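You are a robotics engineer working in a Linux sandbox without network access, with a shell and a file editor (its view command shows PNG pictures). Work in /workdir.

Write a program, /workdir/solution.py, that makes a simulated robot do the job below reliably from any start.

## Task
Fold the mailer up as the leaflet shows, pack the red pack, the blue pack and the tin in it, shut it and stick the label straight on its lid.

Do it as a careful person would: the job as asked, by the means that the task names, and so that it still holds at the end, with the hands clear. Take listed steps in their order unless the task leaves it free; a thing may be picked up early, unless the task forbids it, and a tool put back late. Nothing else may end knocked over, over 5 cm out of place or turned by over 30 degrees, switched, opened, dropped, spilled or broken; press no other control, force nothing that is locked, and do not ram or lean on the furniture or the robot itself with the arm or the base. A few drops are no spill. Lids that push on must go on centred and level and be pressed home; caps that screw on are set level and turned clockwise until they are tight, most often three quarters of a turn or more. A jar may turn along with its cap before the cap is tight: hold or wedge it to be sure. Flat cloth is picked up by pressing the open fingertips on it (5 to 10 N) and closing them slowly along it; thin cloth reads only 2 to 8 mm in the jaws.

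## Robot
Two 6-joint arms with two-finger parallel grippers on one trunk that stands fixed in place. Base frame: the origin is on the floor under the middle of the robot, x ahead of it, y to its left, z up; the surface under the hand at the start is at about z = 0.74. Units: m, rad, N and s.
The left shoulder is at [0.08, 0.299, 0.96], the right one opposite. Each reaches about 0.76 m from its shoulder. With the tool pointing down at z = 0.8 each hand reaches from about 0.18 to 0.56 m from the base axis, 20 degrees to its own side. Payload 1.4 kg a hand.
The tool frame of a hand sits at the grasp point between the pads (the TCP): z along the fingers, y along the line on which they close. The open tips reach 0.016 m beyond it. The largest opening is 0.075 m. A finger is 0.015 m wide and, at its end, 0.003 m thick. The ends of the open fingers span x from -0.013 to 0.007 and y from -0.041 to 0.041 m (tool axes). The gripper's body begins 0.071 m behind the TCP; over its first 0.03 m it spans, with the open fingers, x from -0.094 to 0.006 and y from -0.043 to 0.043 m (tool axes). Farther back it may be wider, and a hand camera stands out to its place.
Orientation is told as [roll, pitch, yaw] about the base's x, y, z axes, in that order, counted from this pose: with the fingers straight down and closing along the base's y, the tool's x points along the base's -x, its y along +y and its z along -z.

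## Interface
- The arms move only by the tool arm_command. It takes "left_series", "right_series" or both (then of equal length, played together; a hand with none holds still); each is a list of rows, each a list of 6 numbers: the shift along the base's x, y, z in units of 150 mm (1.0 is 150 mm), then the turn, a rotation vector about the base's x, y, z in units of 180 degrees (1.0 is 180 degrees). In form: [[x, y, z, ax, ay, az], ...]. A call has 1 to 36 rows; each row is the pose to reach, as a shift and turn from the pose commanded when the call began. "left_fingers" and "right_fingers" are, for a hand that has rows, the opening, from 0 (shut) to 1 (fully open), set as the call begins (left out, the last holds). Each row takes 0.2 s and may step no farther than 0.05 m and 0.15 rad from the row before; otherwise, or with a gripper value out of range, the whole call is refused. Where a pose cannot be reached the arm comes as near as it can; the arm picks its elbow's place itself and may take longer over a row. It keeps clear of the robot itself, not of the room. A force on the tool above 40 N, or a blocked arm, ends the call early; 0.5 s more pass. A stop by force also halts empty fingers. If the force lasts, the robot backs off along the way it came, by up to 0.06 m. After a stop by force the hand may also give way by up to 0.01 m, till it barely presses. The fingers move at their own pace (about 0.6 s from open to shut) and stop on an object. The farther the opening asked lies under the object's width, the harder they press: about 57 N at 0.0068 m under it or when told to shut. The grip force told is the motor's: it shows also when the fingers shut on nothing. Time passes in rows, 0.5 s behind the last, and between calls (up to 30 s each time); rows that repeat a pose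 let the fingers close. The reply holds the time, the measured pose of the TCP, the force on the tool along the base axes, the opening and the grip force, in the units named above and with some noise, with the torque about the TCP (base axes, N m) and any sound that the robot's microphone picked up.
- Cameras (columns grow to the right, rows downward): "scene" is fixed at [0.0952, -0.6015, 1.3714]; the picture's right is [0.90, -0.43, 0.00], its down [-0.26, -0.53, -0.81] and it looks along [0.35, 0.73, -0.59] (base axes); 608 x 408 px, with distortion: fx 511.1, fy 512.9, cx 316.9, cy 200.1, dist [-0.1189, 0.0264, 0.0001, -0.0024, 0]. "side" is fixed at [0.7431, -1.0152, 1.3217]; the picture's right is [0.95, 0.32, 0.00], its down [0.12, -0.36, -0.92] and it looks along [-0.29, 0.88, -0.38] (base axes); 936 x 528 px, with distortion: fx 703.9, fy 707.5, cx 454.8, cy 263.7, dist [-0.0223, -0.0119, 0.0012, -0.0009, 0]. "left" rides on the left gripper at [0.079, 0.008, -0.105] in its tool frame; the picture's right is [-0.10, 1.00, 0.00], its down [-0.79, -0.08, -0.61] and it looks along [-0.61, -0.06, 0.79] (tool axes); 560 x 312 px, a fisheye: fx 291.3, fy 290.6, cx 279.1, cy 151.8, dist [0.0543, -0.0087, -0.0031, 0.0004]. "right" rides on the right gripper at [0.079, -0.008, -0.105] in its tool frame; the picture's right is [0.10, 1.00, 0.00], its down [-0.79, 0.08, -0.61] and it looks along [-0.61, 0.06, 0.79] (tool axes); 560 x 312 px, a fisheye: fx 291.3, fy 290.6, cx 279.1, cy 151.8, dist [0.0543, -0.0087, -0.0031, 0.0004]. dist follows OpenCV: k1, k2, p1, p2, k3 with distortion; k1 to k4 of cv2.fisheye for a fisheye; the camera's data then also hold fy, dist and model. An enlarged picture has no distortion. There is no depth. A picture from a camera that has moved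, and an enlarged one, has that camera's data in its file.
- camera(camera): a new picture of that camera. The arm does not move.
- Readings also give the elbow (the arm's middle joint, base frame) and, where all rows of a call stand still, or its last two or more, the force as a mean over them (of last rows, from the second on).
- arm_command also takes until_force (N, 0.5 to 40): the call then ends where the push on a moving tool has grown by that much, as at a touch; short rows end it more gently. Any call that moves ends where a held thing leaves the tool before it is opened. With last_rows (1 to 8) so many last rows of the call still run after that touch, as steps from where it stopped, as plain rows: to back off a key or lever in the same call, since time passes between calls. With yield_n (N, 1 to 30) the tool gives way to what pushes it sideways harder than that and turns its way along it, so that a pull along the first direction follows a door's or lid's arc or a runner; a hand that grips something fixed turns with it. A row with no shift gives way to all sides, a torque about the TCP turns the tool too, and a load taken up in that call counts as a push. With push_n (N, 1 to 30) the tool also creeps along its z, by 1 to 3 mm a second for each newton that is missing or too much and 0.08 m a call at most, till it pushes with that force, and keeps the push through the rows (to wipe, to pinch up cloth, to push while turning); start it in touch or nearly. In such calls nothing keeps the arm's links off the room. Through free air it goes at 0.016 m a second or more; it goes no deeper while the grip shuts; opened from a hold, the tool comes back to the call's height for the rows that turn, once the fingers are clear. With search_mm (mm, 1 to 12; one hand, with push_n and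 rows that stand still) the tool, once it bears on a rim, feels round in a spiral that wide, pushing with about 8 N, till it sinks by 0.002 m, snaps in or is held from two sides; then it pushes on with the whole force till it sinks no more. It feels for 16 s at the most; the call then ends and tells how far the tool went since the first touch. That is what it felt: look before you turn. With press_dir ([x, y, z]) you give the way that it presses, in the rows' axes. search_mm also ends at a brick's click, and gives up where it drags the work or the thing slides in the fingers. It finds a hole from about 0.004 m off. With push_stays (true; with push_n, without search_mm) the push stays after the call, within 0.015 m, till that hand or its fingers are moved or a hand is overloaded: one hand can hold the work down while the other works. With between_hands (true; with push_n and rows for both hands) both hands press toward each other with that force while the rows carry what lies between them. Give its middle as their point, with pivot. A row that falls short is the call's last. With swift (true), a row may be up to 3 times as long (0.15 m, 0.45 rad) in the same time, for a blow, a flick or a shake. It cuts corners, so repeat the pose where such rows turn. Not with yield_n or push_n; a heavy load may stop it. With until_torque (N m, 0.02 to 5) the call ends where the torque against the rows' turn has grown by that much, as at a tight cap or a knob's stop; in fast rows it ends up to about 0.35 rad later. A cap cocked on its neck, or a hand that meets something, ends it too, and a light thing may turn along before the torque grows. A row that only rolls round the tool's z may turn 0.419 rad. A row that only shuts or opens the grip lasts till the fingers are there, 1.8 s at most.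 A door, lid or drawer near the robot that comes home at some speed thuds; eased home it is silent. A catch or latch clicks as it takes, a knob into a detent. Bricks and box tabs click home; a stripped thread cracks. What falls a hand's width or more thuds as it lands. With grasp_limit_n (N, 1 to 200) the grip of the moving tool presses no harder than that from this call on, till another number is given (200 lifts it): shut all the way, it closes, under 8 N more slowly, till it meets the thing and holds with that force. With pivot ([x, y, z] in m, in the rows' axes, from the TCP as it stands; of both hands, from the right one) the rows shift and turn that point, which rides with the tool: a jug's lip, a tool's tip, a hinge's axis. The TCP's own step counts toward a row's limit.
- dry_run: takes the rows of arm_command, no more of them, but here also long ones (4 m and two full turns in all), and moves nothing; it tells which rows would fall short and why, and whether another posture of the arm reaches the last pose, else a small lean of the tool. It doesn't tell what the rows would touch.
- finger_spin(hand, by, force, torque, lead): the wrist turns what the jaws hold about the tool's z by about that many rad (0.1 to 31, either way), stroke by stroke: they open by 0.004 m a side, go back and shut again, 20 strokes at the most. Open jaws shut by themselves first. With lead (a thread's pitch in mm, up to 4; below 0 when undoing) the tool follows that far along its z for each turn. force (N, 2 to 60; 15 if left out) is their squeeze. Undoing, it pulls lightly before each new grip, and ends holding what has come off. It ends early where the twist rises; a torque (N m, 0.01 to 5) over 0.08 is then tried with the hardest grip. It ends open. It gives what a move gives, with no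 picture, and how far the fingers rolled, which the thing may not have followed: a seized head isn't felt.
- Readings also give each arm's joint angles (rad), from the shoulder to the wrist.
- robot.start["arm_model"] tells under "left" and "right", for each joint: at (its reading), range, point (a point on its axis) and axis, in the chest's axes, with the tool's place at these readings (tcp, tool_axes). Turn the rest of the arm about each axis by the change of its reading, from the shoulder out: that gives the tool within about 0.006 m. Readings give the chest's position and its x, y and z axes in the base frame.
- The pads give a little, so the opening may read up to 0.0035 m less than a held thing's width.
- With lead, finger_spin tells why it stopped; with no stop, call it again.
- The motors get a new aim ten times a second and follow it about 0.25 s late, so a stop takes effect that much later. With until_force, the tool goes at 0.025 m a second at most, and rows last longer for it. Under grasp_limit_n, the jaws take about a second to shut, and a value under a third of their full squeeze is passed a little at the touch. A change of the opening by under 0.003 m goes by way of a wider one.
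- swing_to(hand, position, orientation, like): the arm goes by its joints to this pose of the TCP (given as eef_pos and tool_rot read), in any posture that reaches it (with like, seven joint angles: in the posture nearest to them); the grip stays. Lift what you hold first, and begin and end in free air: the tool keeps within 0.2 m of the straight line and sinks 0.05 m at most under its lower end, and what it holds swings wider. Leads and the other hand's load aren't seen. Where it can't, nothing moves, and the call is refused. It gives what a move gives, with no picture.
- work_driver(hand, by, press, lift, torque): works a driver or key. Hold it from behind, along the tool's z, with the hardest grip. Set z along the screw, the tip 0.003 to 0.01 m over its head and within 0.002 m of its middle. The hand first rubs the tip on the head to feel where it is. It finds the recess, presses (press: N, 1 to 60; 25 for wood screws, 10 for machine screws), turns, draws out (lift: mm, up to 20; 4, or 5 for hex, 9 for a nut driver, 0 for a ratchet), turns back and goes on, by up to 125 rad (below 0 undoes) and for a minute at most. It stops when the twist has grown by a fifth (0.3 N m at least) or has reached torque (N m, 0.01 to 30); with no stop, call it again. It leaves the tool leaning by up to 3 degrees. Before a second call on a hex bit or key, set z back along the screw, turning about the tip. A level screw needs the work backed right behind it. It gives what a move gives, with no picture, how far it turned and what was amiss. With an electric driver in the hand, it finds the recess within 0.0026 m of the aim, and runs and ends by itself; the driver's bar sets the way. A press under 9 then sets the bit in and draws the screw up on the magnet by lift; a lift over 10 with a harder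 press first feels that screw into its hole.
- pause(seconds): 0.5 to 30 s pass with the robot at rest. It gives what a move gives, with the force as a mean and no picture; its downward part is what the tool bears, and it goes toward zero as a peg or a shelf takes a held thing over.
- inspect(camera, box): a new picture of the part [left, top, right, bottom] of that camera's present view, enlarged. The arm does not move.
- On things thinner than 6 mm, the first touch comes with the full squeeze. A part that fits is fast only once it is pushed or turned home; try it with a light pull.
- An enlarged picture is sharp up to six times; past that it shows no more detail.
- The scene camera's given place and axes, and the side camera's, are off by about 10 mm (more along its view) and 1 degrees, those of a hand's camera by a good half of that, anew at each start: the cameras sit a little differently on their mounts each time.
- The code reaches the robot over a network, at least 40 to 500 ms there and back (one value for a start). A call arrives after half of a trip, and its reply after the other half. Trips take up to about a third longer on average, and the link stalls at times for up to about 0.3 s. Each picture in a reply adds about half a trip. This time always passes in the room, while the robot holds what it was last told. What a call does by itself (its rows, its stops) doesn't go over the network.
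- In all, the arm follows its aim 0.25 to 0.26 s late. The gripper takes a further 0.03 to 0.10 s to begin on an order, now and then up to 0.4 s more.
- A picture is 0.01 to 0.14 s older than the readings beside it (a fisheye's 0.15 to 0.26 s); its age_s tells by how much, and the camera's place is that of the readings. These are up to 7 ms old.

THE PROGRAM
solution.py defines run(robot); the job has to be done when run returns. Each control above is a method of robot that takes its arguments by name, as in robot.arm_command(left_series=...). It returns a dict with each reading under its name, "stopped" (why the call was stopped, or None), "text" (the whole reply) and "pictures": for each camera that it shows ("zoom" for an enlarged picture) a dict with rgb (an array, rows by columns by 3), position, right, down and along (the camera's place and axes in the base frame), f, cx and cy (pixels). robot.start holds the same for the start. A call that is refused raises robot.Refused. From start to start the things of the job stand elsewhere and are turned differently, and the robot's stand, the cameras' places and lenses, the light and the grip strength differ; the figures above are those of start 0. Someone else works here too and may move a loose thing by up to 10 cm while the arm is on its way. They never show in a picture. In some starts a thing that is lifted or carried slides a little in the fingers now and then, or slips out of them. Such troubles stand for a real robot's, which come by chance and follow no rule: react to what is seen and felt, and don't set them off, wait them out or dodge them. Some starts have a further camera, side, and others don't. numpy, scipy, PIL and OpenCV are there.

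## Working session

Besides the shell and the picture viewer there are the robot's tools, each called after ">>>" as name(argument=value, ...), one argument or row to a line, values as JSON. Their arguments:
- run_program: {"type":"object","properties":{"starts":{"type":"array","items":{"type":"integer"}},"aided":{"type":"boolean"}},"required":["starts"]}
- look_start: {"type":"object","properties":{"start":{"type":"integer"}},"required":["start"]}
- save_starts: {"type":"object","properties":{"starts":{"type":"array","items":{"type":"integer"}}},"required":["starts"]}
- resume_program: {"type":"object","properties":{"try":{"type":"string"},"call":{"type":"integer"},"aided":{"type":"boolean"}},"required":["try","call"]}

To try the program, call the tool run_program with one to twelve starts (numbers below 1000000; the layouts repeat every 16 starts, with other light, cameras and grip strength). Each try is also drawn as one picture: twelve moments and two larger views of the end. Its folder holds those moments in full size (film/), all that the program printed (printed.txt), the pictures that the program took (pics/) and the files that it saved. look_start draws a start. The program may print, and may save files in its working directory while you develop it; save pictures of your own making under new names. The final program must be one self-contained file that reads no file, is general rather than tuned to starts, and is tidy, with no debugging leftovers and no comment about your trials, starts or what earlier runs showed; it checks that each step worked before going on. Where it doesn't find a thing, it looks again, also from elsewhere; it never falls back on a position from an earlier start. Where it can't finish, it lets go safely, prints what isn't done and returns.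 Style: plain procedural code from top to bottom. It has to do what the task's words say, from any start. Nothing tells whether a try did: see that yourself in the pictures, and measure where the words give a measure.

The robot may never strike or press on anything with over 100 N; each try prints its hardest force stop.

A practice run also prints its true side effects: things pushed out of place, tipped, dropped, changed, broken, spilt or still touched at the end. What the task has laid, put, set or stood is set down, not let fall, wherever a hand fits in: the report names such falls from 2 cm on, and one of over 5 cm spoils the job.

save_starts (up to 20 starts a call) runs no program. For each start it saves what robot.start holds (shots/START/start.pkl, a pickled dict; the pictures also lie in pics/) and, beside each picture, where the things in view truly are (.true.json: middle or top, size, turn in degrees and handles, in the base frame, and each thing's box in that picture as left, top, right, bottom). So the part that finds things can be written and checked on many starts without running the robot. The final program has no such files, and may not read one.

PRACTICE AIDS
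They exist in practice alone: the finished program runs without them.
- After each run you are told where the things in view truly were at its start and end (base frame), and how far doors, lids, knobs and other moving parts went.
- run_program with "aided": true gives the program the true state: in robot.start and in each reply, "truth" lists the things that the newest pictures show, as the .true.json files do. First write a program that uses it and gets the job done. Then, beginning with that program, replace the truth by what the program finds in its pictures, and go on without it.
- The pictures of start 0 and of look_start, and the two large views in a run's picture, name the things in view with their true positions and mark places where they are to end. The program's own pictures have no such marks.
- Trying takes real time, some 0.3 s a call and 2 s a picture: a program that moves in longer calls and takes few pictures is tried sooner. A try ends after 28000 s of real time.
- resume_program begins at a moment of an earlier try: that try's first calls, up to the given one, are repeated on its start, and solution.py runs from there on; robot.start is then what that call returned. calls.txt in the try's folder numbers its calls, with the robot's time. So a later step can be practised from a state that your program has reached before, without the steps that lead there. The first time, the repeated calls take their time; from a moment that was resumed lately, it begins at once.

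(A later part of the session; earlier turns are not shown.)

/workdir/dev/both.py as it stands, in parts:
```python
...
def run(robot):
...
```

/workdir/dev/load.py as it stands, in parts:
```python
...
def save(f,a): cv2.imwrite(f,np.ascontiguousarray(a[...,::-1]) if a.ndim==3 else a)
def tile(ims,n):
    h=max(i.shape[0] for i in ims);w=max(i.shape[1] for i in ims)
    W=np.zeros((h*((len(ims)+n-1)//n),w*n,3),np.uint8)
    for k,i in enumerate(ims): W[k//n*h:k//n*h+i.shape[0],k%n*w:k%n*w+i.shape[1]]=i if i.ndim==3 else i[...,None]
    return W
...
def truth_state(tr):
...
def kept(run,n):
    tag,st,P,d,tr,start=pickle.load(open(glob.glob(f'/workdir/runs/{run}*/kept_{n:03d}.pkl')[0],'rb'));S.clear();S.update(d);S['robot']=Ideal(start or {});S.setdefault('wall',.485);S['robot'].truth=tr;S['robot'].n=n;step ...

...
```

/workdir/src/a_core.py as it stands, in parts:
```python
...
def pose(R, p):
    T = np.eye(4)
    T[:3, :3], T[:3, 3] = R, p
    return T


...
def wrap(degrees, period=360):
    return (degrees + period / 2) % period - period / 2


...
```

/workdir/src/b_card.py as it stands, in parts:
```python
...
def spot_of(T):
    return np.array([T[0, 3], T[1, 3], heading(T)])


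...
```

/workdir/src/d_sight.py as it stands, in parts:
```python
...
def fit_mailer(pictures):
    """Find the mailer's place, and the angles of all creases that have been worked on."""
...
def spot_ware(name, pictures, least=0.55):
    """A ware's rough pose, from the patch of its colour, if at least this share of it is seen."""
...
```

View /workdir/runs/088_start19/film.png

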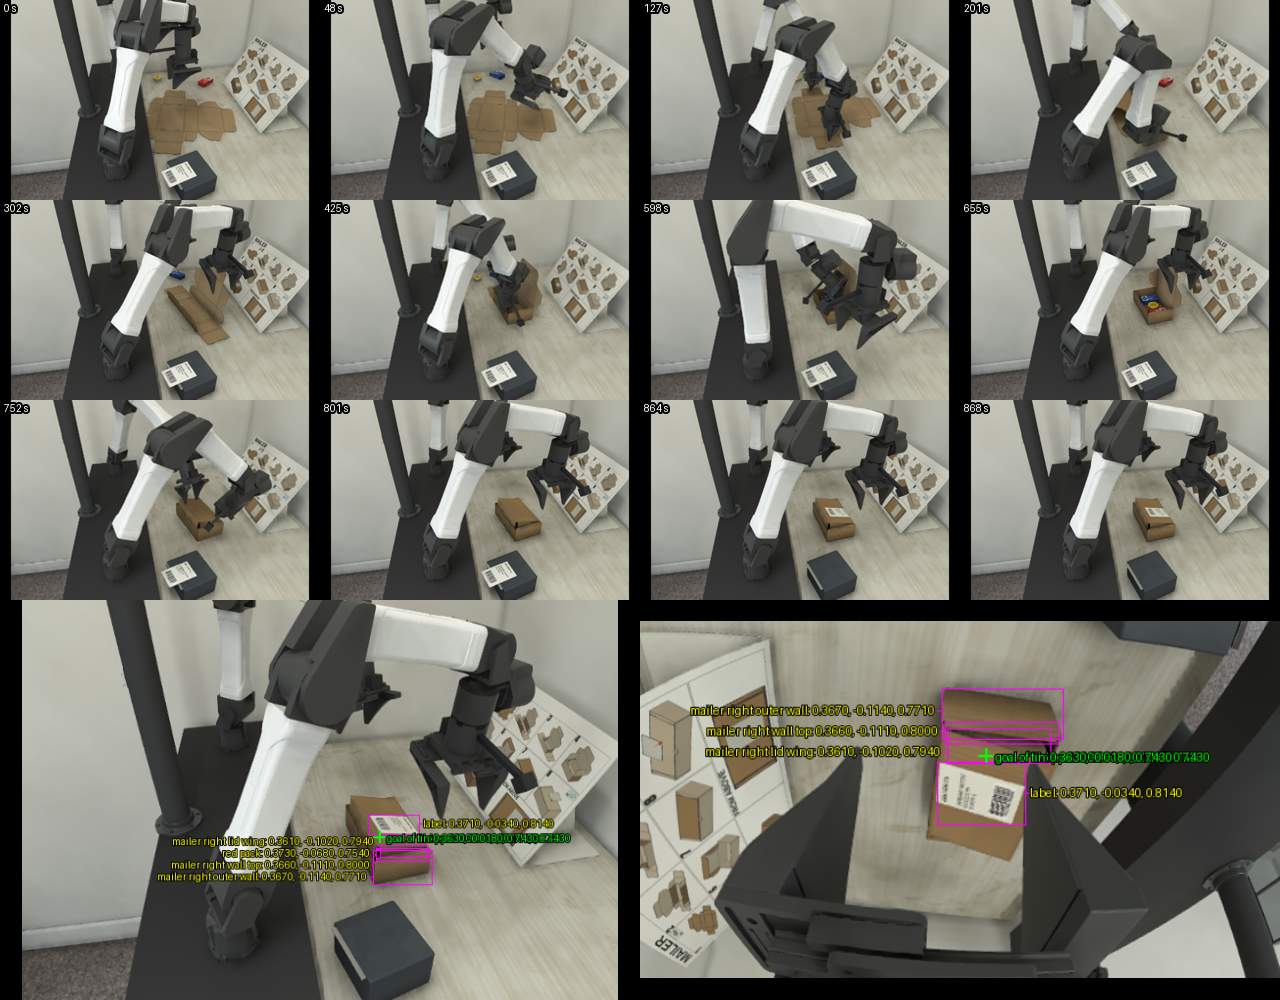

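```bash
cd /workdir && for s in 19 25 27; do grep -h "set down\|gathered\|OBS.*gather" runs/088_start$s/printed.txt | tail -6 | sed 's/  */ /g' | cut -c1-170; done; grep -h "OBS 4[036][46] \|OBS 439" runs/088_start19/printed.txt; cat src/i_shut.py src/j_label.py
```

```text
 set down 41.5 l at [154.3 304.3 10.1] aim [154. 305. 9.] F [-2. -0. 0.] box d(-6 0 1.7) z741 tilt 0 {}
 set down 41.5 l at [-1.6 53. 16. ] aim [ 1. 53. 16.] F [-0. -0. 2.] box d(-6 0 1.7) z741 tilt 0 {}
 set down 48.6 l at [ 6.9 6.2 12.1] aim [ 8. 5. 12.] F [-1. 0. 1.] box d(-8 7 0.9) z741 tilt 0 {}
 gathered l at [18.8 71.3 30. ] aim [11. 74. 20.] F [-1. 1. 2.] box d(-6 7 -0.3) z741 tilt 0 {}
 gathered l at [ 13.6 -76.7 22.6] aim [ 11. -74. 20.] F [ 1. -2. -0.] box d(-6 4 0.7) z741 tilt 0 {}
OBS 347 gather err [ 0.8 2.6 -0.3] 0.95 back=88/88
 set down 41.5 l at [ 1.1 -52.5 16.3] aim [ 1. -53. 15.] F [0. 0. 0.] box d(-5 -8 -1.0) z741 tilt 0 {}
 set down 41.5 l at [-0.5 53.3 14.9] aim [ 1. 53. 15.] F [-2. 3. 1.] box d(-6 -9 0.0) z741 tilt 0 {}
 set down 48.4 l at [13. -5.5 26.4] aim [ 8. 0. 12.] F [-2. 2. 6.] box d(-3 -9 0.0) z741 tilt 0 {}
 gathered l at [10.8 72.5 20.8] aim [11. 75. 20.] F [-1. 2. 1.] box d(-2 -9 0.0) z741 tilt 0 {}
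 gathered l at [ 12.5 -77.1 21.5] aim [ 11. -74. 20.] F [ 1. -3. 0.] box d(-2 -9 0.0) z741 tilt 0 {}
OBS 355 gather err [ 2. 1.6 -0.9] 0.96 back=90/87
 set down 41.6 l at [-10.2 -52. 16.3] aim [ -9. -53. 15.] F [-0. -1. 1.] box d(2 -0 0.4) z741 tilt 0 {}
 set down 41.6 l at [ 0.5 53.1 16. ] aim [ 1. 53. 15.] F [-1. 0. 4.] box d(2 -0 0.4) z741 tilt 0 {}
 set down 48.2 l at [12.2 -3.7 26.5] aim [ 8. 0. 12.] F [-2. 3. 8.] box d(4 -1 0.4) z741 tilt 0 {}
 gathered l at [10.1 75.5 21.7] aim [11. 75. 20.] F [-1. 2. 1.] box d(5 -0 0.4) z741 tilt 0 {}
 gathered l at [ 12.3 -74.9 20.3] aim [ 11. -74. 20.] F [ 1. -3. 0.] box d(5 -0 0.4) z741 tilt 0 {}
OBS 389 gather err [ 2. 0.9 -0.3] 0.95 back=87/86
OBS 434 tuck err [1.3 2.8 0.1] 0.97 back=93/164 wingL=93/91 wingR=92/93 lid=67/nan tuck=81/nan
OBS 439 tuck err [ 1.2  2.9 -0. ] 0.99 back=93/164 wingL=93/91 wingR=92/93 lid=72/nan tuck=97/nan
OBS 466 retuck err [0.5 2.6 0. ] 0.98 back=93/164 wingL=93/91 wingR=94/93 lid=111/nan tuck=75/nan
# ---------------------------------------------------------------- shutting the lid

def wing_path(hand, start=0):
    """One finger of the open hand folds a wing over, so that the other comes to lie behind the lid."""
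    wing, marks = 'wing ' + letter(hand), [start - 18, start + 25, 115, 138]
    path = [against(hand, wing, {wing: a, 'back': np.interp(a, marks, [min(S['angles']['back'], 91), 92.5, 92, 91]),
                                 'lid': np.interp(a, marks, [0, 7, 2, -2])}, (166, 123),
                    (np.interp(a, [0, 100], [70, 90]), np.interp(a, [0, 138], [-5, 0]), 42),
                    np.interp(a, marks, [0, 3.8 if start < 20 else 1.5, 2.2, 2.5]))
            for a in np.linspace(marks[0], marks[-1], 8)]
    path = [(T @ shift([0, -0.03 * side_of(hand), 0]), force) for T, force in path]
    return [shift(way(hand, 0, 0.03, 0)) @ path[0][0]] + path


def squeeze_wing(hand):
    """Fold a wing and squeeze it flat on the lid, from where it springs back to square."""
    step('wing')  #DEV
    wing = 'wing ' + letter(hand)
    path = wing_path(hand, min(S['angles'].setdefault(wing, 0), 75))
    go(hand, path[0], 0.058)
    move({hand: path[1:]}, speed=0.07, spin=0.8)
    S[hand]['opening'] = 0.0115
    move({hand: [at(hand, 52, 59, 108, 90, 0, 42)]}, speed=0.02, wait=16)
    tell('  wing %.1f ' % (S['reply'][hand + '_width'] * 1000) + tip(hand), ['back', 'lid', wing])  #DEV
    S[hand]['opening'] = 0.075
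    move({hand: [aimed(hand), at(hand, 32, 62, 108, 90, 0, 42), at(hand, 32, 115, 125, 90, 0, 42)]})
    S['angles'][wing] = 92


def fold_wing(hand):
    step('wing hold')  #DEV
    wing = 'wing ' + letter(hand)
    work = {'left': [front_grip('left')]} if hand == 'left' else lid_work()
    work[hand] += wing_path(hand)[::2] + [at(hand, 32, 62, 108, 90, 0, 42)]
    bring(other(hand), work)
    press_down(other(hand), 12)
    observe()
    for least in (88, 85, 80):
        if S['angles'].get(wing, 0) < least:
            squeeze_wing(hand)
            observe()
    if S['angles'][wing] < 75:
        raise Trouble(f'the {hand} wing sprang back')


def tuck_grip(angle, lid=4, back=91):
    return gripping('right', 'tuck', {'tuck': angle, 'lid': lid, 'back': back}, (252, 48), 62, -1)


def astride(lid, tuck, opening, force=0, drag=0):
    """The left hand's jaws astride the corner between the lid and the tuck flap, with the front finger on the flap.

    Its force aims at the foot of the back wall, so that it bends only the flap; the drag turns the lid."""
    angles = {'back': 91, 'lid': lid, 'tuck': tuck}
    flap, R = panel_frames(S['box'], angles)['tuck'], S['box'][:3, :3] @ ry(16 - lid)
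    T = touching(pose(R @ rx(-28) @ rz(-90) @ DOWN, app(flap, [0.258, -0.008, -HALF])), flap[:3, 2])
    toward = unit(app(S['box'], [0.0565, -0.008, 0]) - T[:3, 3])
    return shift((opening / 2 + 0.001) * R[:, 0]) @ T, force * toward - drag * R[:, 0]


def on_lid(lid, back, force=0):
    """The rear finger of the open left hand on the lid."""
    T, force = against('left', 'lid', {'back': 91, 'lid': lid}, (202, -8), (-90, back, 28), force)
    return T @ shift([0, -S['left']['opening'] / 2 * np.sign(T[:3, 1] @ S['box'][:3, 0]), 0]), force


def on_side_wall():
    return touching(at('right', 5, 93, 59.5, -20, -12, 38), -UP)


def lid_work():
    grip = roomiest('right', label_grips(), peel_path)
    return {'left': [drawn_back(astride(1, 75, 0.052)[0], 0.022), astride(72, 124, 0.032)],
            'right': [drawn_back(tuck_grip(0), 0.035), tuck_grip(78), drawn_back(tuck_grip(78), 0.05), on_side_wall(),
                      *laying_path(grip)[::3]]}


def land_on_tuck(lid, force):
    tuck = S['angles']['tuck']
    go('left', drawn_back(astride(lid, tuck, 0.052)[0], 0.022), 0.052)
    settle(['left'])
    move({'left': [astride(lid, tuck, 0.052), astride(lid, tuck + 3, 0.052, force)]}, speed=0.04)
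    tell('  landed ' + tip('left'), ['back', 'lid', 'tuck'])  #DEV


def pin_side():
    T = on_side_wall()
    go('right', raised(T, 0.008), 0)
    settle(['right'])
    move({'right': [raised(T, -0.001), (T, -15 * UP)]}, speed=0.03)
    tell('  pin ' + tip('right') + tip('left'), ['back', 'lid', 'tuck'])  #DEV


def tuck_in(lid, force):
    """Bend the tuck flap sharply, lead it down inside the front wall, and press the lid home."""
    steer({'left': [astride(lid, tuck, 0.052, force) for tuck in (92, 107, 120)]}, 3)
    S['left']['opening'] = 0.032
    steer({'left': [astride(lid + 3, 124, 0.032, 1.5, 1.5)]
           + [astride(a, 124, 0.032, 2, 3.3) for a in (20, 35, 50, 62, 72) if a > lid + 8]})
    S['left']['opening'] = 0.036
    move({'left': [on_lid(73, -5, 1.5)]}, speed=0.05)
    tell('  off ' + tip('left'), ['back', 'lid', 'tuck'])  #DEV
    S['left']['opening'] = 0.046
    move({'left': [on_lid(90, -5, 3), on_lid(90, -5, 6)]}, speed=0.04, wait=15)
    tell('  pressed ' + tip('left'))  #DEV
    S['angles'].update(dict(back=90, lid=90, tuck=90) if lag('left')[2] < 0.008 else dict(lid=45, tuck=60))
    let_go('right', 0.04)
    let_go('left', 0.07)


def lid_angle():
    return S['angles']['back'] + S['angles'].get('lid', 0) - 91


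def shut_lid():
    """The right hand creases the tuck flap and hands it over to the left, then pins the mailer while that shuts it."""
    step('crease')  #DEV
    if lid_angle() < 20:
        tuck = S['angles'].get('tuck', 0)
        if not S['holder']:
            bring('left', lid_work())
            press_down('left', 12)
        take('right', tuck_grip(tuck, S['angles'].get('lid', 0), S['angles']['back']))
        S['angles'].update(back=90, lid=6, tuck=75)
        move({'right': [tuck_grip(max(tuck, 40)), (tuck_grip(80), -UP)]}, spin=0.8)
        leave_front()
        observe(['left'])
        mark('creased')  #DEV
        step('tuck')  #DEV
        land_on_tuck(max(lid_angle(), 1), 3.2)
        release('right', 0.016, 0.05)
        pin_side()
        tuck_in(4, 4)
    elif lid_angle() < 82:
        step('retuck')  #DEV
        pin_side()
        land_on_tuck(lid_angle(), 0.5)
        tuck_in(min(lid_angle(), 45), 2.5)
    observe()
    if lid_angle() < 82:
        raise Trouble('the lid sprang open')
# ---------------------------------------------------------------- the label
# Its frame: origin in its middle, x from the end that overhangs the feeder toward the other.

def label_grips():
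    """Jaws on the label's free end, which they bend upward, with the wrist to the right of it by a slant."""
    for bend, slant, camera in ((45, 30, -1), (45, 15, -1), (52, 45, -1), (45, 0, -1), (60, 60, -1), (45, -15, 1), (45, -30, 1)):
        R = ry(bend) @ rz(180 + slant)
        wrist, beside = R[:, 0], camera * R[:, 1]
        yield pose(np.c_[beside, np.cross(beside, wrist), -wrist], [-0.026, -0.0002 * slant, 0.007])


def label_place():
    return S['box'] @ shift([0.002, -0.015, 0.0595])


def peel_path(grip):
    """The lower finger goes down just beyond the label's end and lifts it, before the jaws shut and peel it off."""
    steps = (0.024 * abs(grip[0, 1]) - 0.027, -0.003), (0.002, 0.001), (0.003, 0.02), (0.012, 0.045), (0.018, 0.088)
    return [S['label'] @ shift([x, 0, z]) @ grip for x, z in steps]


def laying_path(grip):
    """The label's far end touches the lid first, and the rest is swung down about it."""
    return [label_place() @ shift([0.076 - 0.074 * np.cos(a), 0, 0.074 * np.sin(a) - 0.007]) @ grip
            for a in np.radians([55, 40, 25, 12])]


def locate_label():
    """See just where the label lies on its feeder, from close above it."""
    views = [[pose(rz(yaw) @ ry(lean) @ DOWN, S['label'][:3, 3] + rz(yaw)[:, 0] * ahead + 0.075 * UP)]
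             for lean, ahead in ((0, 0), (-12, -0.035), (-25, -0.09)) for yaw in (0, 45, 90)]
    go('right', roomiest('right', views, opening=0.075)[0], 0.075)
    keep_still()
    pictures = [look('right')]
    keep('label', pictures)  #DEV
    place, contrast = fit_label(pictures, S['label'])
    print('   label contrast', contrast)  #DEV
    if contrast < 45:
        set_label(search('right', 'label', spot_label))
        raise Trouble('the label is not where it was')
    set_label(place)
    judge_thing('label')  #DEV


def take_label():
    step('label')  #DEV
    park('left')
    locate_label()
    grip = roomiest('right', label_grips(), lambda grip: peel_path(grip) + laying_path(grip))
    path = peel_path(grip)
    go('right', path[0], 0.04)
    settle(['right'])
    move({'right': path[1:2]}, speed=0.03)
    settle(['right'], rounds=1)
    fingers({'right': 0})
    move({'right': path[2:]}, speed=0.03)
    go('right', raised(laying_path(grip)[0], 0.035))
    if spot_label([look('scene')]) is not None:
        raise Trouble('the label stayed on the feeder')
    return grip


def stick_label():
    grip = take_label()
    step('stick')  #DEV
    path = laying_path(grip)
    move({'right': [raised(path[0], 0.015)]})
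    settle(['right'])
    move({'right': path}, speed=0.04)
    leans = product((-90, -60, -30, -120), (0, 12, 24), (40, 50))
    T = roomiest('left', ([touching(at('left', 30, -5, 59.5, *lean), -UP)] for lean in leans))[0]
    go('left', raised(T, 0.015), 0)
    move({'left': [(T, -4 * UP)]}, speed=0.04)
    fingers({'right': 0.012})
    move({'right': [shift(way('left', -0.035, 0, 0.01)) @ aimed('right')]}, speed=0.03)
    stand_by('right')
    let_go('left')


def press_label():
    """Press the label down along both of its long sides, and see that it lies straight."""
    step('press')  #DEV
    place, contrast = fit_label(observe(), label_place(), 0.03)
    print('   on lid', spot_of(inv(label_place()) @ place) * [1000, 1000, 1], contrast)  #DEV
    if contrast < 35:
        raise Trouble('the label is not seen on the lid')
    spots = [touching(place @ pose(ry(-12) @ DOWN, [x, 0, 0]), -UP) for x in np.linspace(0.036, -0.038, 6)]
    park('right')
    go('left', raised(spots[0], 0.01), 0.036)
    move({'left': [step for T in spots for step in (raised(T, 0.009), (T, -5 * UP), (T, -5 * UP), raised(T, 0.009))]})
    let_go('left', 0.04)
    stand_by('left')
    if abs(heading(inv(label_place()) @ place)) > 8:
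        print('The label is askew.')
```

```bash
cd /workdir && cat src/d_sight.py
```

```text
# ---------------------------------------------------------------- fitting shapes to pictures
# A shape is a list of convex bodies, each given by its corners. A view is a square cut from a picture,
# as an ideal camera that looks straight at it would show it, with one cell to the millimetre.

def tint(name, rgb):
    """From 0 to 1, how much a balanced colour is that of the mailer or of a ware."""
    r, g, b = np.moveaxis(np.log(rgb + 8), -1, 0)
    margins = {'mailer': [r - b - 0.36, 1.5 * (g - b - 0.2), 0.45 - (r - g)], 'red pack': [r - g - 0.47],
               'blue pack': [b - r - 0.22], 'tin': [g - b - 0.58, 0.36 - (r - g)]}[name]
    return np.clip(np.min(margins, 0) / 0.12 + 0.5, 0, 1)


def corners_of(block):
    return app(block[0], block[1] * np.array(list(product((-1, 1), repeat=3))))


def silhouette(view, bodies):
    local = app(view['frame'], np.concatenate(bodies))
    cells = np.int32(16 * (local[:, 1::-1] * view['scale'] / np.maximum(local[:, 2:], 0.02) + view['size'] / 2))
    image = np.zeros((view['size'],) * 2, np.uint8)
    for corners in np.split(cells, np.cumsum([len(body) for body in bodies])[:-1]):
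        cv2.fillConvexPoly(image, cv2.convexHull(corners), 255, shift=4)
    return image


def make_view(picture, name, middle, radius):
    eye, size = picture['pose'][:3, 3], 16 * int(radius / 0.008)
    ahead, distance = unit(middle - eye), np.linalg.norm(middle - eye)
    right = unit(np.cross(picture['pose'][:3, 1], ahead))
    frame = pose(np.c_[right, np.cross(ahead, right), ahead], eye)
    rgb, seen = plan_view(picture, app(frame, level_grid([-size / 2] * 2, [size / 2] * 2, 1, 1000 * distance) / 1000))
    view = dict(frame=inv(frame), scale=1000 * distance, size=size, clear=np.uint8(255 * seen))
    for thing in set(S['things']) - {name, 'wall', 'leaflet'}:
        view['clear'] &= ~silhouette(view, [corners_of(S['things'][thing])])
    view['shown'] = np.uint8(255 * tint(name, rgb))
    for ware in S['packed'] if name == 'mailer' else [name]:
        patches = cv2.morphologyEx(np.uint8(tint(ware, rgb) * view['clear'] > 127), cv2.MORPH_CLOSE, np.ones((9, 9)))
        for patch in cv2.findContours(patches, cv2.RETR_EXTERNAL, cv2.CHAIN_APPROX_SIMPLE)[0]:
            cv2.fillConvexPoly(view['shown'], cv2.convexHull(patch), 255)
    view['shown'] &= view['clear']
    view['rgb'] = rgb  #DEV
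    return view


def blurred(images, cell):
    small = [np.float32(cv2.resize(image, None, fx=1 / cell, fy=1 / cell, interpolation=cv2.INTER_AREA)) for image in images]
    return np.concatenate([cv2.GaussianBlur(image, (3, 3), 0).ravel() for image in small]) * np.sqrt(cell / 8) / 255


def fit_shape(views, shape_of, guess, start, spreads, levers):
    """The numbers for which a shape covers just what the views show, and the share of the area on which they agree.

    The numbers are x, y, heading and any creases' angles; a lever tells how many mm one unit of each moves the outline."""
    def drawn(x, cell):
        bodies = shape_of(x)
        return blurred([silhouette(view, bodies) & view['clear'] for view in views], cell)

    def cost(x):
        return ((drawn(x, 8) - shown[8]) ** 2).sum() + 2 * np.log1p(((x - guess) / spreads) ** 2).sum()
    shown = {cell: blurred([view['shown'] for view in views], cell) for cell in (16, 8, 4, 2)}
    x, axes = np.array(start, float), np.eye(len(guess))
    for cell, rounds, count in ((16, 4, 3), (8, 2, 3), (8, 2, len(x)), (4, 2, len(x)), (2, 2, len(x))):
        for k in range(3, count if cell == 8 else 3):
            x = min([x] + [x + (angle - x[k]) * axes[k] for angle in range(0, 121, 20)], key=cost)
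        for _ in range(rounds):
            steps = 0.5 * cell / np.array(levers[:count])
            slopes = np.array([(drawn(x + h * axis, cell) - drawn(x - h * axis, cell)) / (2 * h) for h, axis in zip(steps, axes)])
            off = (guess - x)[:count]
            pull = 2 / (np.square(spreads[:count]) + off ** 2)
            change = np.linalg.solve(slopes @ slopes.T + np.diag(pull), slopes @ (shown[cell] - drawn(x, cell)) + pull * off)
            x[:count] += np.clip(change, -4 * steps, 4 * steps)
    common = np.minimum(drawn(x, 4), shown[4]).sum()
    return x, common / (drawn(x, 4).sum() + 0.3 * (shown[4].sum() - common) + 1)


# ---------------------------------------------------------------- seeing where things are

SLABS = {name: np.array([(u, v, w) for u, v in panel[3] for w in (-1.2, 1.2)]) / 1000 for name, panel in PANELS.items()}


def fit_mailer(pictures):
    """Find the mailer's place, and the angles of all creases that have been worked on."""
    names = [name for name in PANELS if name in S['angles'] and name not in S['locked']]
    guess = np.r_[spot_of(S['box']), [S['angles'][name] for name in names]]

    def shape(x):
        frames = panel_frames(lying(*x[:3]), {**S['angles'], **dict(zip(names, x[3:]))})
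        return [app(frames[name], slab) for name, slab in SLABS.items()]

    def fit_from(start, rounds):
        corners = np.concatenate(shape(start))
        middle = (corners.min(0) + corners.max(0)) / 2
        views = [make_view(p, 'mailer', middle, np.linalg.norm(corners - middle, axis=1).max() + 0.02) for p in pictures]
        x, share = fit_shape(views, shape, guess, start, [0.02, 0.02, 8] + [12] * len(names),
                             [1000, 1000, 2.5] + [2.5 if name in ('back', 'lid') else 0.7 for name in names])
        show_fit(views, shape(x), share)  #DEV
        far = np.linalg.norm((x - start)[:3] / [0.02, 0.02, 6]) > 1
        return fit_from(np.r_[x[:3], guess[3:]], rounds - 1) if far and rounds else (x, share)
    best = (guess, 0)
    for offset in ((0, 0, 0), (0, 0, 30), (0, 0, -30), (0.07, 0, 0), (-0.07, 0, 0), (0, 0.07, 0), (0, -0.07, 0)):
        best = max(best, fit_from(guess + np.pad(offset, (0, len(names))), 3), key=lambda entry: entry[1])
        if best[1] > 0.8:
            break
    if best[1] < 0.5:
        raise Trouble('the mailer was not found')
    S['box'] = lying(*best[0][:3])
    S['angles'].update(zip(names, best[0][3:]))
    S['share'] = best[1]  #DEV


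def spot_ware(name, pictures, least=0.55):
    """A ware's rough pose, from the patch of its colour, if at least this share of it is seen."""
    cell, size = 0.004, SIZES[name]
    grid = level_grid((0.1, -0.35), (0.85, 0.55), cell, TABLE + 0.017)
    patches = cv2.morphologyEx(np.uint8(mosaic(pictures, grid, lambda rgb: tint(name, rgb)) > 0.3), cv2.MORPH_CLOSE, np.ones((3, 3)))
    hulls = [cv2.convexHull(c) for c in cv2.findContours(patches, cv2.RETR_EXTERNAL, cv2.CHAIN_APPROX_SIMPLE)[0]]
    if max(map(cv2.contourArea, hulls), default=0) * cell ** 2 < 0.7 * least * size[0] * size[1]:
        return None
    corners = cv2.boxPoints(cv2.minAreaRect(max(hulls, key=cv2.contourArea)))[:, ::-1] * cell + grid[0, 0, :2]
    dx, dy = max(np.diff(corners[:3], axis=0), key=np.linalg.norm)
    return pose(rz(wrap(np.degrees(np.arctan2(dy, dx)), 180) * (name != 'tin')), [*corners.mean(0), TABLE + size[2] / 2])


def fit_ware(name, picture, place):
    half = np.array(SIZES[name]) / 2
    top = [(0.021 * np.cos(a), 0.021 * np.sin(a), half[2]) for a in np.linspace(0, 2 * np.pi, 17)]

    def shape(x):
        T = pose(rz(x[2]), [x[0], x[1], place[2, 3]])
        return [app(T, top) if name == 'tin' else corners_of((T, half))]
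    views = [make_view(picture, name, place[:3, 3], 0.09)]
    x, share = fit_shape(views, shape, spot_of(place), spot_of(place), [0.01, 0.01, 10], [1000, 1000, 0.7])
    show_fit(views, shape(x), share)  #DEV
    return pose(rz(x[2] * (name != 'tin')), [x[0], x[1], place[2, 3]]) if share > 0.5 else place


def oblong(x0, x1, half_width):
    return [(x0, -half_width), (x1, -half_width), (x1, half_width), (x0, half_width)]


def spot_label(pictures):
    """The rough pose of the white label on the dark feeder, if it is seen there."""
    def weights(paint):
        label = paint(oblong(-42, 42, 28))
        feeder = paint(oblong(-10, 96, 55)) * (1 - label)
        return (label / label.sum() - feeder / feeder.sum()) / 2
    grid = level_grid((0.1, -0.55), (0.85, 0), 0.004, FEEDER)
    image = mosaic(pictures, grid, lambda rgb: np.interp(rgb[..., 2], [105, 125, 150, 200], [-1, 0, 0, 1]) * (brownness(rgb) < 0.3))
    place, score = best_match(image, grid, range(-90, 90, 4), 0.12, weights)
    S['score'] = score  #DEV
    return place if score > 0.62 else None


def fit_label(pictures, place, reach=0.02):
    """The label's pose near a rough one, from its bright border, and that border's contrast."""
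    def weights(paint):
        inner, edge, outer = (paint(oblong(-43.5 - d, 43.5 + d, 29.5 + d)) for d in (-3, 0, 3))
        return (edge - inner) / (edge - inner).sum() - (outer - edge) / (outer - edge).sum()
    grid = level_grid(place[:2, 3] - 0.06 - reach, place[:2, 3] + 0.06 + reach, 0.001, place[2, 3])
    image = mosaic(pictures, grid, lambda rgb: rgb[..., 2] - 150)
    return best_match(image, grid, heading(place) + np.arange(-14, 15), 0.06, weights)


def set_label(place):
    S['label'] = place
    S['things']['feeder'] = place @ shift([0.03, 0, (TABLE - FEEDER) / 2]), np.array([0.072, 0.06, 0.039])


def set_ware(name, place):
    S['things'][name] = place, np.array(SIZES[name]) / 2


def spot_wares(pictures):
    for name in set(WARES) - S['packed']:
        place = spot_ware(name, pictures)
        if place is not None:
            set_ware(name, place)


def set_wall(y):
    S['wall'] = y
    S['things']['wall'] = shift([0.5, y + 0.5, 1]), np.array([1, 0.5, 1])


def find_wall(picture):
    """The wall on the left stands just beyond the dark gap at the table's end."""
    grid = level_grid((0.3, 0.38), (0.8, 0.62), 0.003, TABLE)
    rgb, seen = plan_view(picture, grid)
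    drops = np.ma.array(np.log((rgb[:, :-3, 1] + 8) / (rgb[:, 3:, 1] + 8)), mask=~(seen[:, :-3] & seen[:, 3:]))
    drop = np.ma.median(drops, 0).filled(0) * (drops.count(0) > 20)
    print('   wall', grid[0, drop.argmax(), 1] + 0.016, drop.max())  #DEV
    if drop.max() > 0.08:
        set_wall(grid[0, drop.argmax(), 1] + 0.016)


def map_table(pictures, scene):
    """Find the table's near edge and the foot of the leaflet, whose brown drawings stand behind the blank."""
    grid = level_grid((0.15, -0.35), (1.0, 0.4), 0.005, TABLE)
    x, y = grid[..., 0], grid[..., 1]
    free = np.min([panel_gaps((grid, 0), name, S['box']) for name in PANELS], 0) > 0.02
    for name in set(S['things']) - {'wall', 'leaflet'}:
        free &= np.linalg.norm(grid - S['things'][name][0][:3, 3], axis=-1) > (0.14 if name == 'feeder' else 0.06)
    bright = mosaic([scene], grid, lambda rgb: np.clip((rgb[..., 1] - 140) / 15, -1, 1)) * free * (y < 0.1) * (x < 0.45)
    S['edge'] = x[np.cumsum(bright.sum(1)).argmin() + 1, 0]
    drawings = (mosaic(pictures, grid, lambda rgb: tint('mailer', rgb)) > 0.4) & free & (x > S['edge'] + 0.35) & (y > -0.15)
    foot = np.percentile(x[drawings], 5) - 0.02 if drawings.sum() > 60 else S['edge'] + 0.42
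    S['things']['leaflet'] = shift([foot + 0.2, 0.1, 0.8]), np.array([0.2, 0.25, 0.15])


def search(hand, name, finder):
    """Look for a thing from several places, past the open and the shut fingers."""
    s = side_of(hand)
    for x, y, yaw in ((0.44, 0.27, 0), (0.3, 0.2, 65), (0.46, 0.2, 30), (0.36, 0.22, -70)):
        go(hand, pose(rz(s * yaw) @ DOWN, [x, s * y, TABLE + 0.2]))
        for opening in (0, 0.075):
            fingers({hand: opening})
            place = finder([look(hand), look('scene')])
            if place is not None:
                return place
    raise Trouble(f'the {name} was not found')


def stand_by(hand, goal=None, margin=0.1):
    """Take a hand to where it sees the mailer, but is out of the way of the other hand and of the scene camera."""
    s, middle = side_of(hand), app(S['box'] if goal is None else goal, [0.03, 0, 0])
    x = np.clip(middle[0] - 0.03 - 0.05 * s, 0.31, 0.45)
    y = s * np.clip(0.17 + max(s * S['box'][1, 3], -1 if goal is None else s * goal[1, 3] + margin), 0.08, 0.3)
    y = min(y, S['wall'] - 0.165)
    T = pose(rz(np.degrees(np.arctan2(middle[1] - y, middle[0] - x))) @ ry(-10) @ DOWN, [x, y, TABLE + 0.2])
    if np.linalg.norm(between(aimed(hand), T) / ([0.035] * 3 + [0.25] * 3)) > 1:
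        go(hand, T)


def observe(hands=HANDS):
    """See where the mailer and the loose wares are now, with the scene camera and those of the free hands."""
    hands = [hand for hand in hands if hand != S['holder']]
    for hand in hands:
        stand_by(hand)
    fingers({hand: 0.075 for hand in hands})
    pictures = [look(camera) for camera in hands + ['scene']]
    keep('observe', pictures)  #DEV
    spot_wares(pictures)
    fit_mailer(pictures)
    judge()  #DEV
    return pictures
```

```bash
cd /workdir && cat > tmp/w.py <<'EOF'
exec(open('/workdir/dev/load.py').read())
ims=[]
for run,ns in(('088_start19',(347,356,390)),('088_start25',(355,364,397)),('088_start27',(389,398,432))):
  for n in ns:
    P=kept(run,n);fit_mailer(P);M=truth_state(S['robot'].truth)[0];T={t['name']:t for t in S['robot'].truth}
    for w in WARES:
        p=spot_ware(w,P,.15)
        tr=spot_of(inv(M)@pose(rz(T[w]['yaw']),T[w]['centre']))*[1000,1000,1] if w in T else np.zeros(3)
        print(run[-2:],n,w,wrap(tr,180).round(),None if p is None else wrap(spot_of(inv(S['box'])@p)*[1000,1000,1],180).round(),end=' | ')
    print()
    if n==ns[0]: ims+=[p['rgb'] for p in P[:2]]
save('tmp/a.jpg',tile(ims,2))
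EOF
python3 tmp/w.py
```

```text
19 347 tin [ 9.  5. -6.] [ 6.  4. -5.] | 19 347 red pack [ 10. -50.  -3.] [  9. -37.   2.] | 19 347 blue pack [12. 62. -5.] [10. 52.  3.] | 
19 356 tin [ 7.  4. -5.] [ 7. -2. -6.] | 19 356 red pack [  9. -50.  -3.] [  8. -52.  -6.] | 19 356 blue pack [11. 61. -5.] [17. 41.  1.] | 
19 390 tin [ 8.  4. -6.] [  4.  11. -12.] | 19 390 red pack [  9. -51.  -3.] [  7. -38.  -1.] | 19 390 blue pack [12. 61. -5.] [ 3. 65. 22.] | 
25 355 tin [13. -0. 51.] [12. -2. -2.] | 25 355 red pack [ 10. -48.  -4.] [ 10. -38.  -2.] | 25 355 blue pack [14. 48.  1.] [ 9. 45.  1.] | 
25 364 tin [13. -0. 51.] [15. -7. -2.] | 25 364 red pack [ 10. -48.  -3.] [ 12. -49.  -2.] | 25 364 blue pack [13. 48.  1.] [10. 33. -2.] | 
25 397 tin [13. -1. 52.] [  5.   4. -12.] | 25 397 red pack [ 11. -48.  -3.] [  4. -38.  -4.] | 25 397 blue pack [12. 49.  1.] [-7. 46. 89.] | 
27 389 tin [12.  1. 32.] [ 10.   1. -23.] | 27 389 red pack [ 11. -47.  -5.] [ 10. -44.  -3.] | 27 389 blue pack [11. 50. -2.] [ 7. 37. -9.] | 
27 398 tin [13.  5. 37.] [ 13.  -2. -12.] | 27 398 red pack [ 11. -46.  -3.] [ 12. -51.  -6.] | 27 398 blue pack [-0. 57. 11.] [-5. 37. -0.] | 
27 432 tin [13.  6. 37.] [  9.  13. -13.] | 27 432 red pack [ 11. -45.  -3.] [  6. -35.   1.] | 27 432 blue pack [-3. 55.  9.] [-11.  53.   5.] | 
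```

View /workdir/tmp/a.jpg

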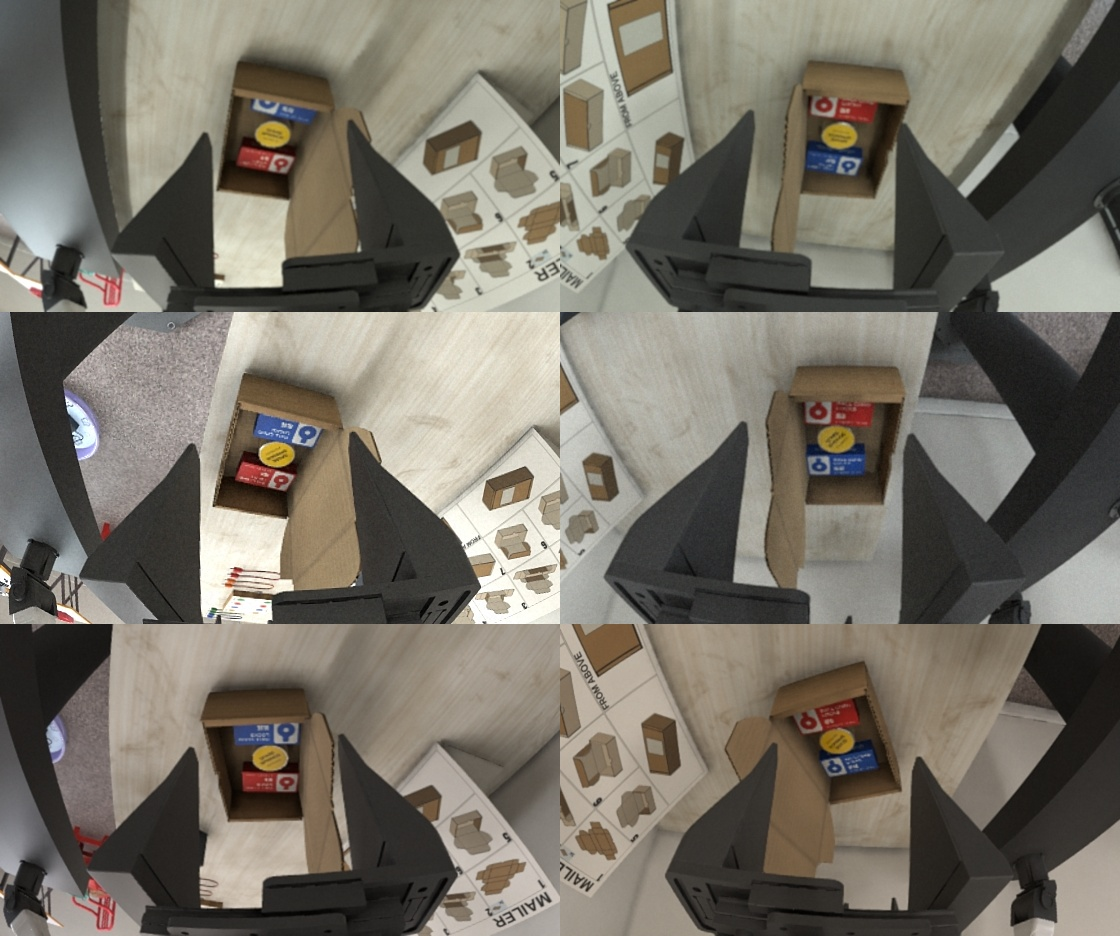

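```bash
cd /workdir && sed -n '126,133p' runs/088_start27/printed.txt | cut -c1-220; sed -n '390,396p' runs/088_start27/calls.txt | cut -c1-200; cat > tmp/w.py <<'EOF'
exec(open('/workdir/dev/load.py').read())
for n in(389,398,406):
    kept('088_start27',n);print([(t['name'],t['centre'],t['yaw'],t.get('tilt')) for t in S['robot'].truth if t['name'] in WARES+('mailer',)])
EOF
python3 tmp/w.py
```

```text
MARK pack_all call 389 t=728.6 real=1061
   plan wing hold right 19 [45 10 23] [45 10  6]
   pinch take 2.5
OBS 398 take err [-0.3 -1.2 -0.7] 0.94 back=88/86
  wing 11.5 l at [ 54.4  58.3 108.2] aim [ 52.  59. 108.] F [2. 1. 0.] box d(6 3 0.2) z742 tilt 0 {'lid': 2, 'wing L': 163, 'back': 88}
OBS 406 wing err [ 0.2 -0.6  0.2] 0.95 back=89/88 wingL=92/nan
MARK fold_wing_left call 406 t=766.3 real=1133
   roomiest wing hold right -3
390 733.4 s arm_command
391 734.9 s arm_command
392 735.9 s arm_command
393 737.2 s arm_command
394 738.8 s arm_command
395 740.4 s arm_command
396 741.7 s arm_command
[('mailer', [0.457, 0.098, 0.741], -66.0, 0), ('red pack', [0.486, 0.06, 0.754], -161.0, 0), ('blue pack', [0.447, 0.148, 0.754], -158.0, 0), ('tin', [0.468, 0.104, 0.753], 56.0, 0)]
[('mailer', [0.464, 0.105, 0.743], -77.0, 2), ('red pack', [0.485, 0.063, 0.757], -170.0, 2), ('blue pack', [0.451, 0.161, 0.756], -156.0, 2), ('tin', [0.475, 0.113, 0.756], 50.0, 2)]
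[('mailer', [0.464, 0.105, 0.742], -78.0, 0), ('red pack', [0.486, 0.063, 0.755], -170.0, 0), ('blue pack', [0.452, 0.161, 0.755], -157.0, 0), ('tin', [0.476, 0.113, 0.754], 50.0, 0)]
```

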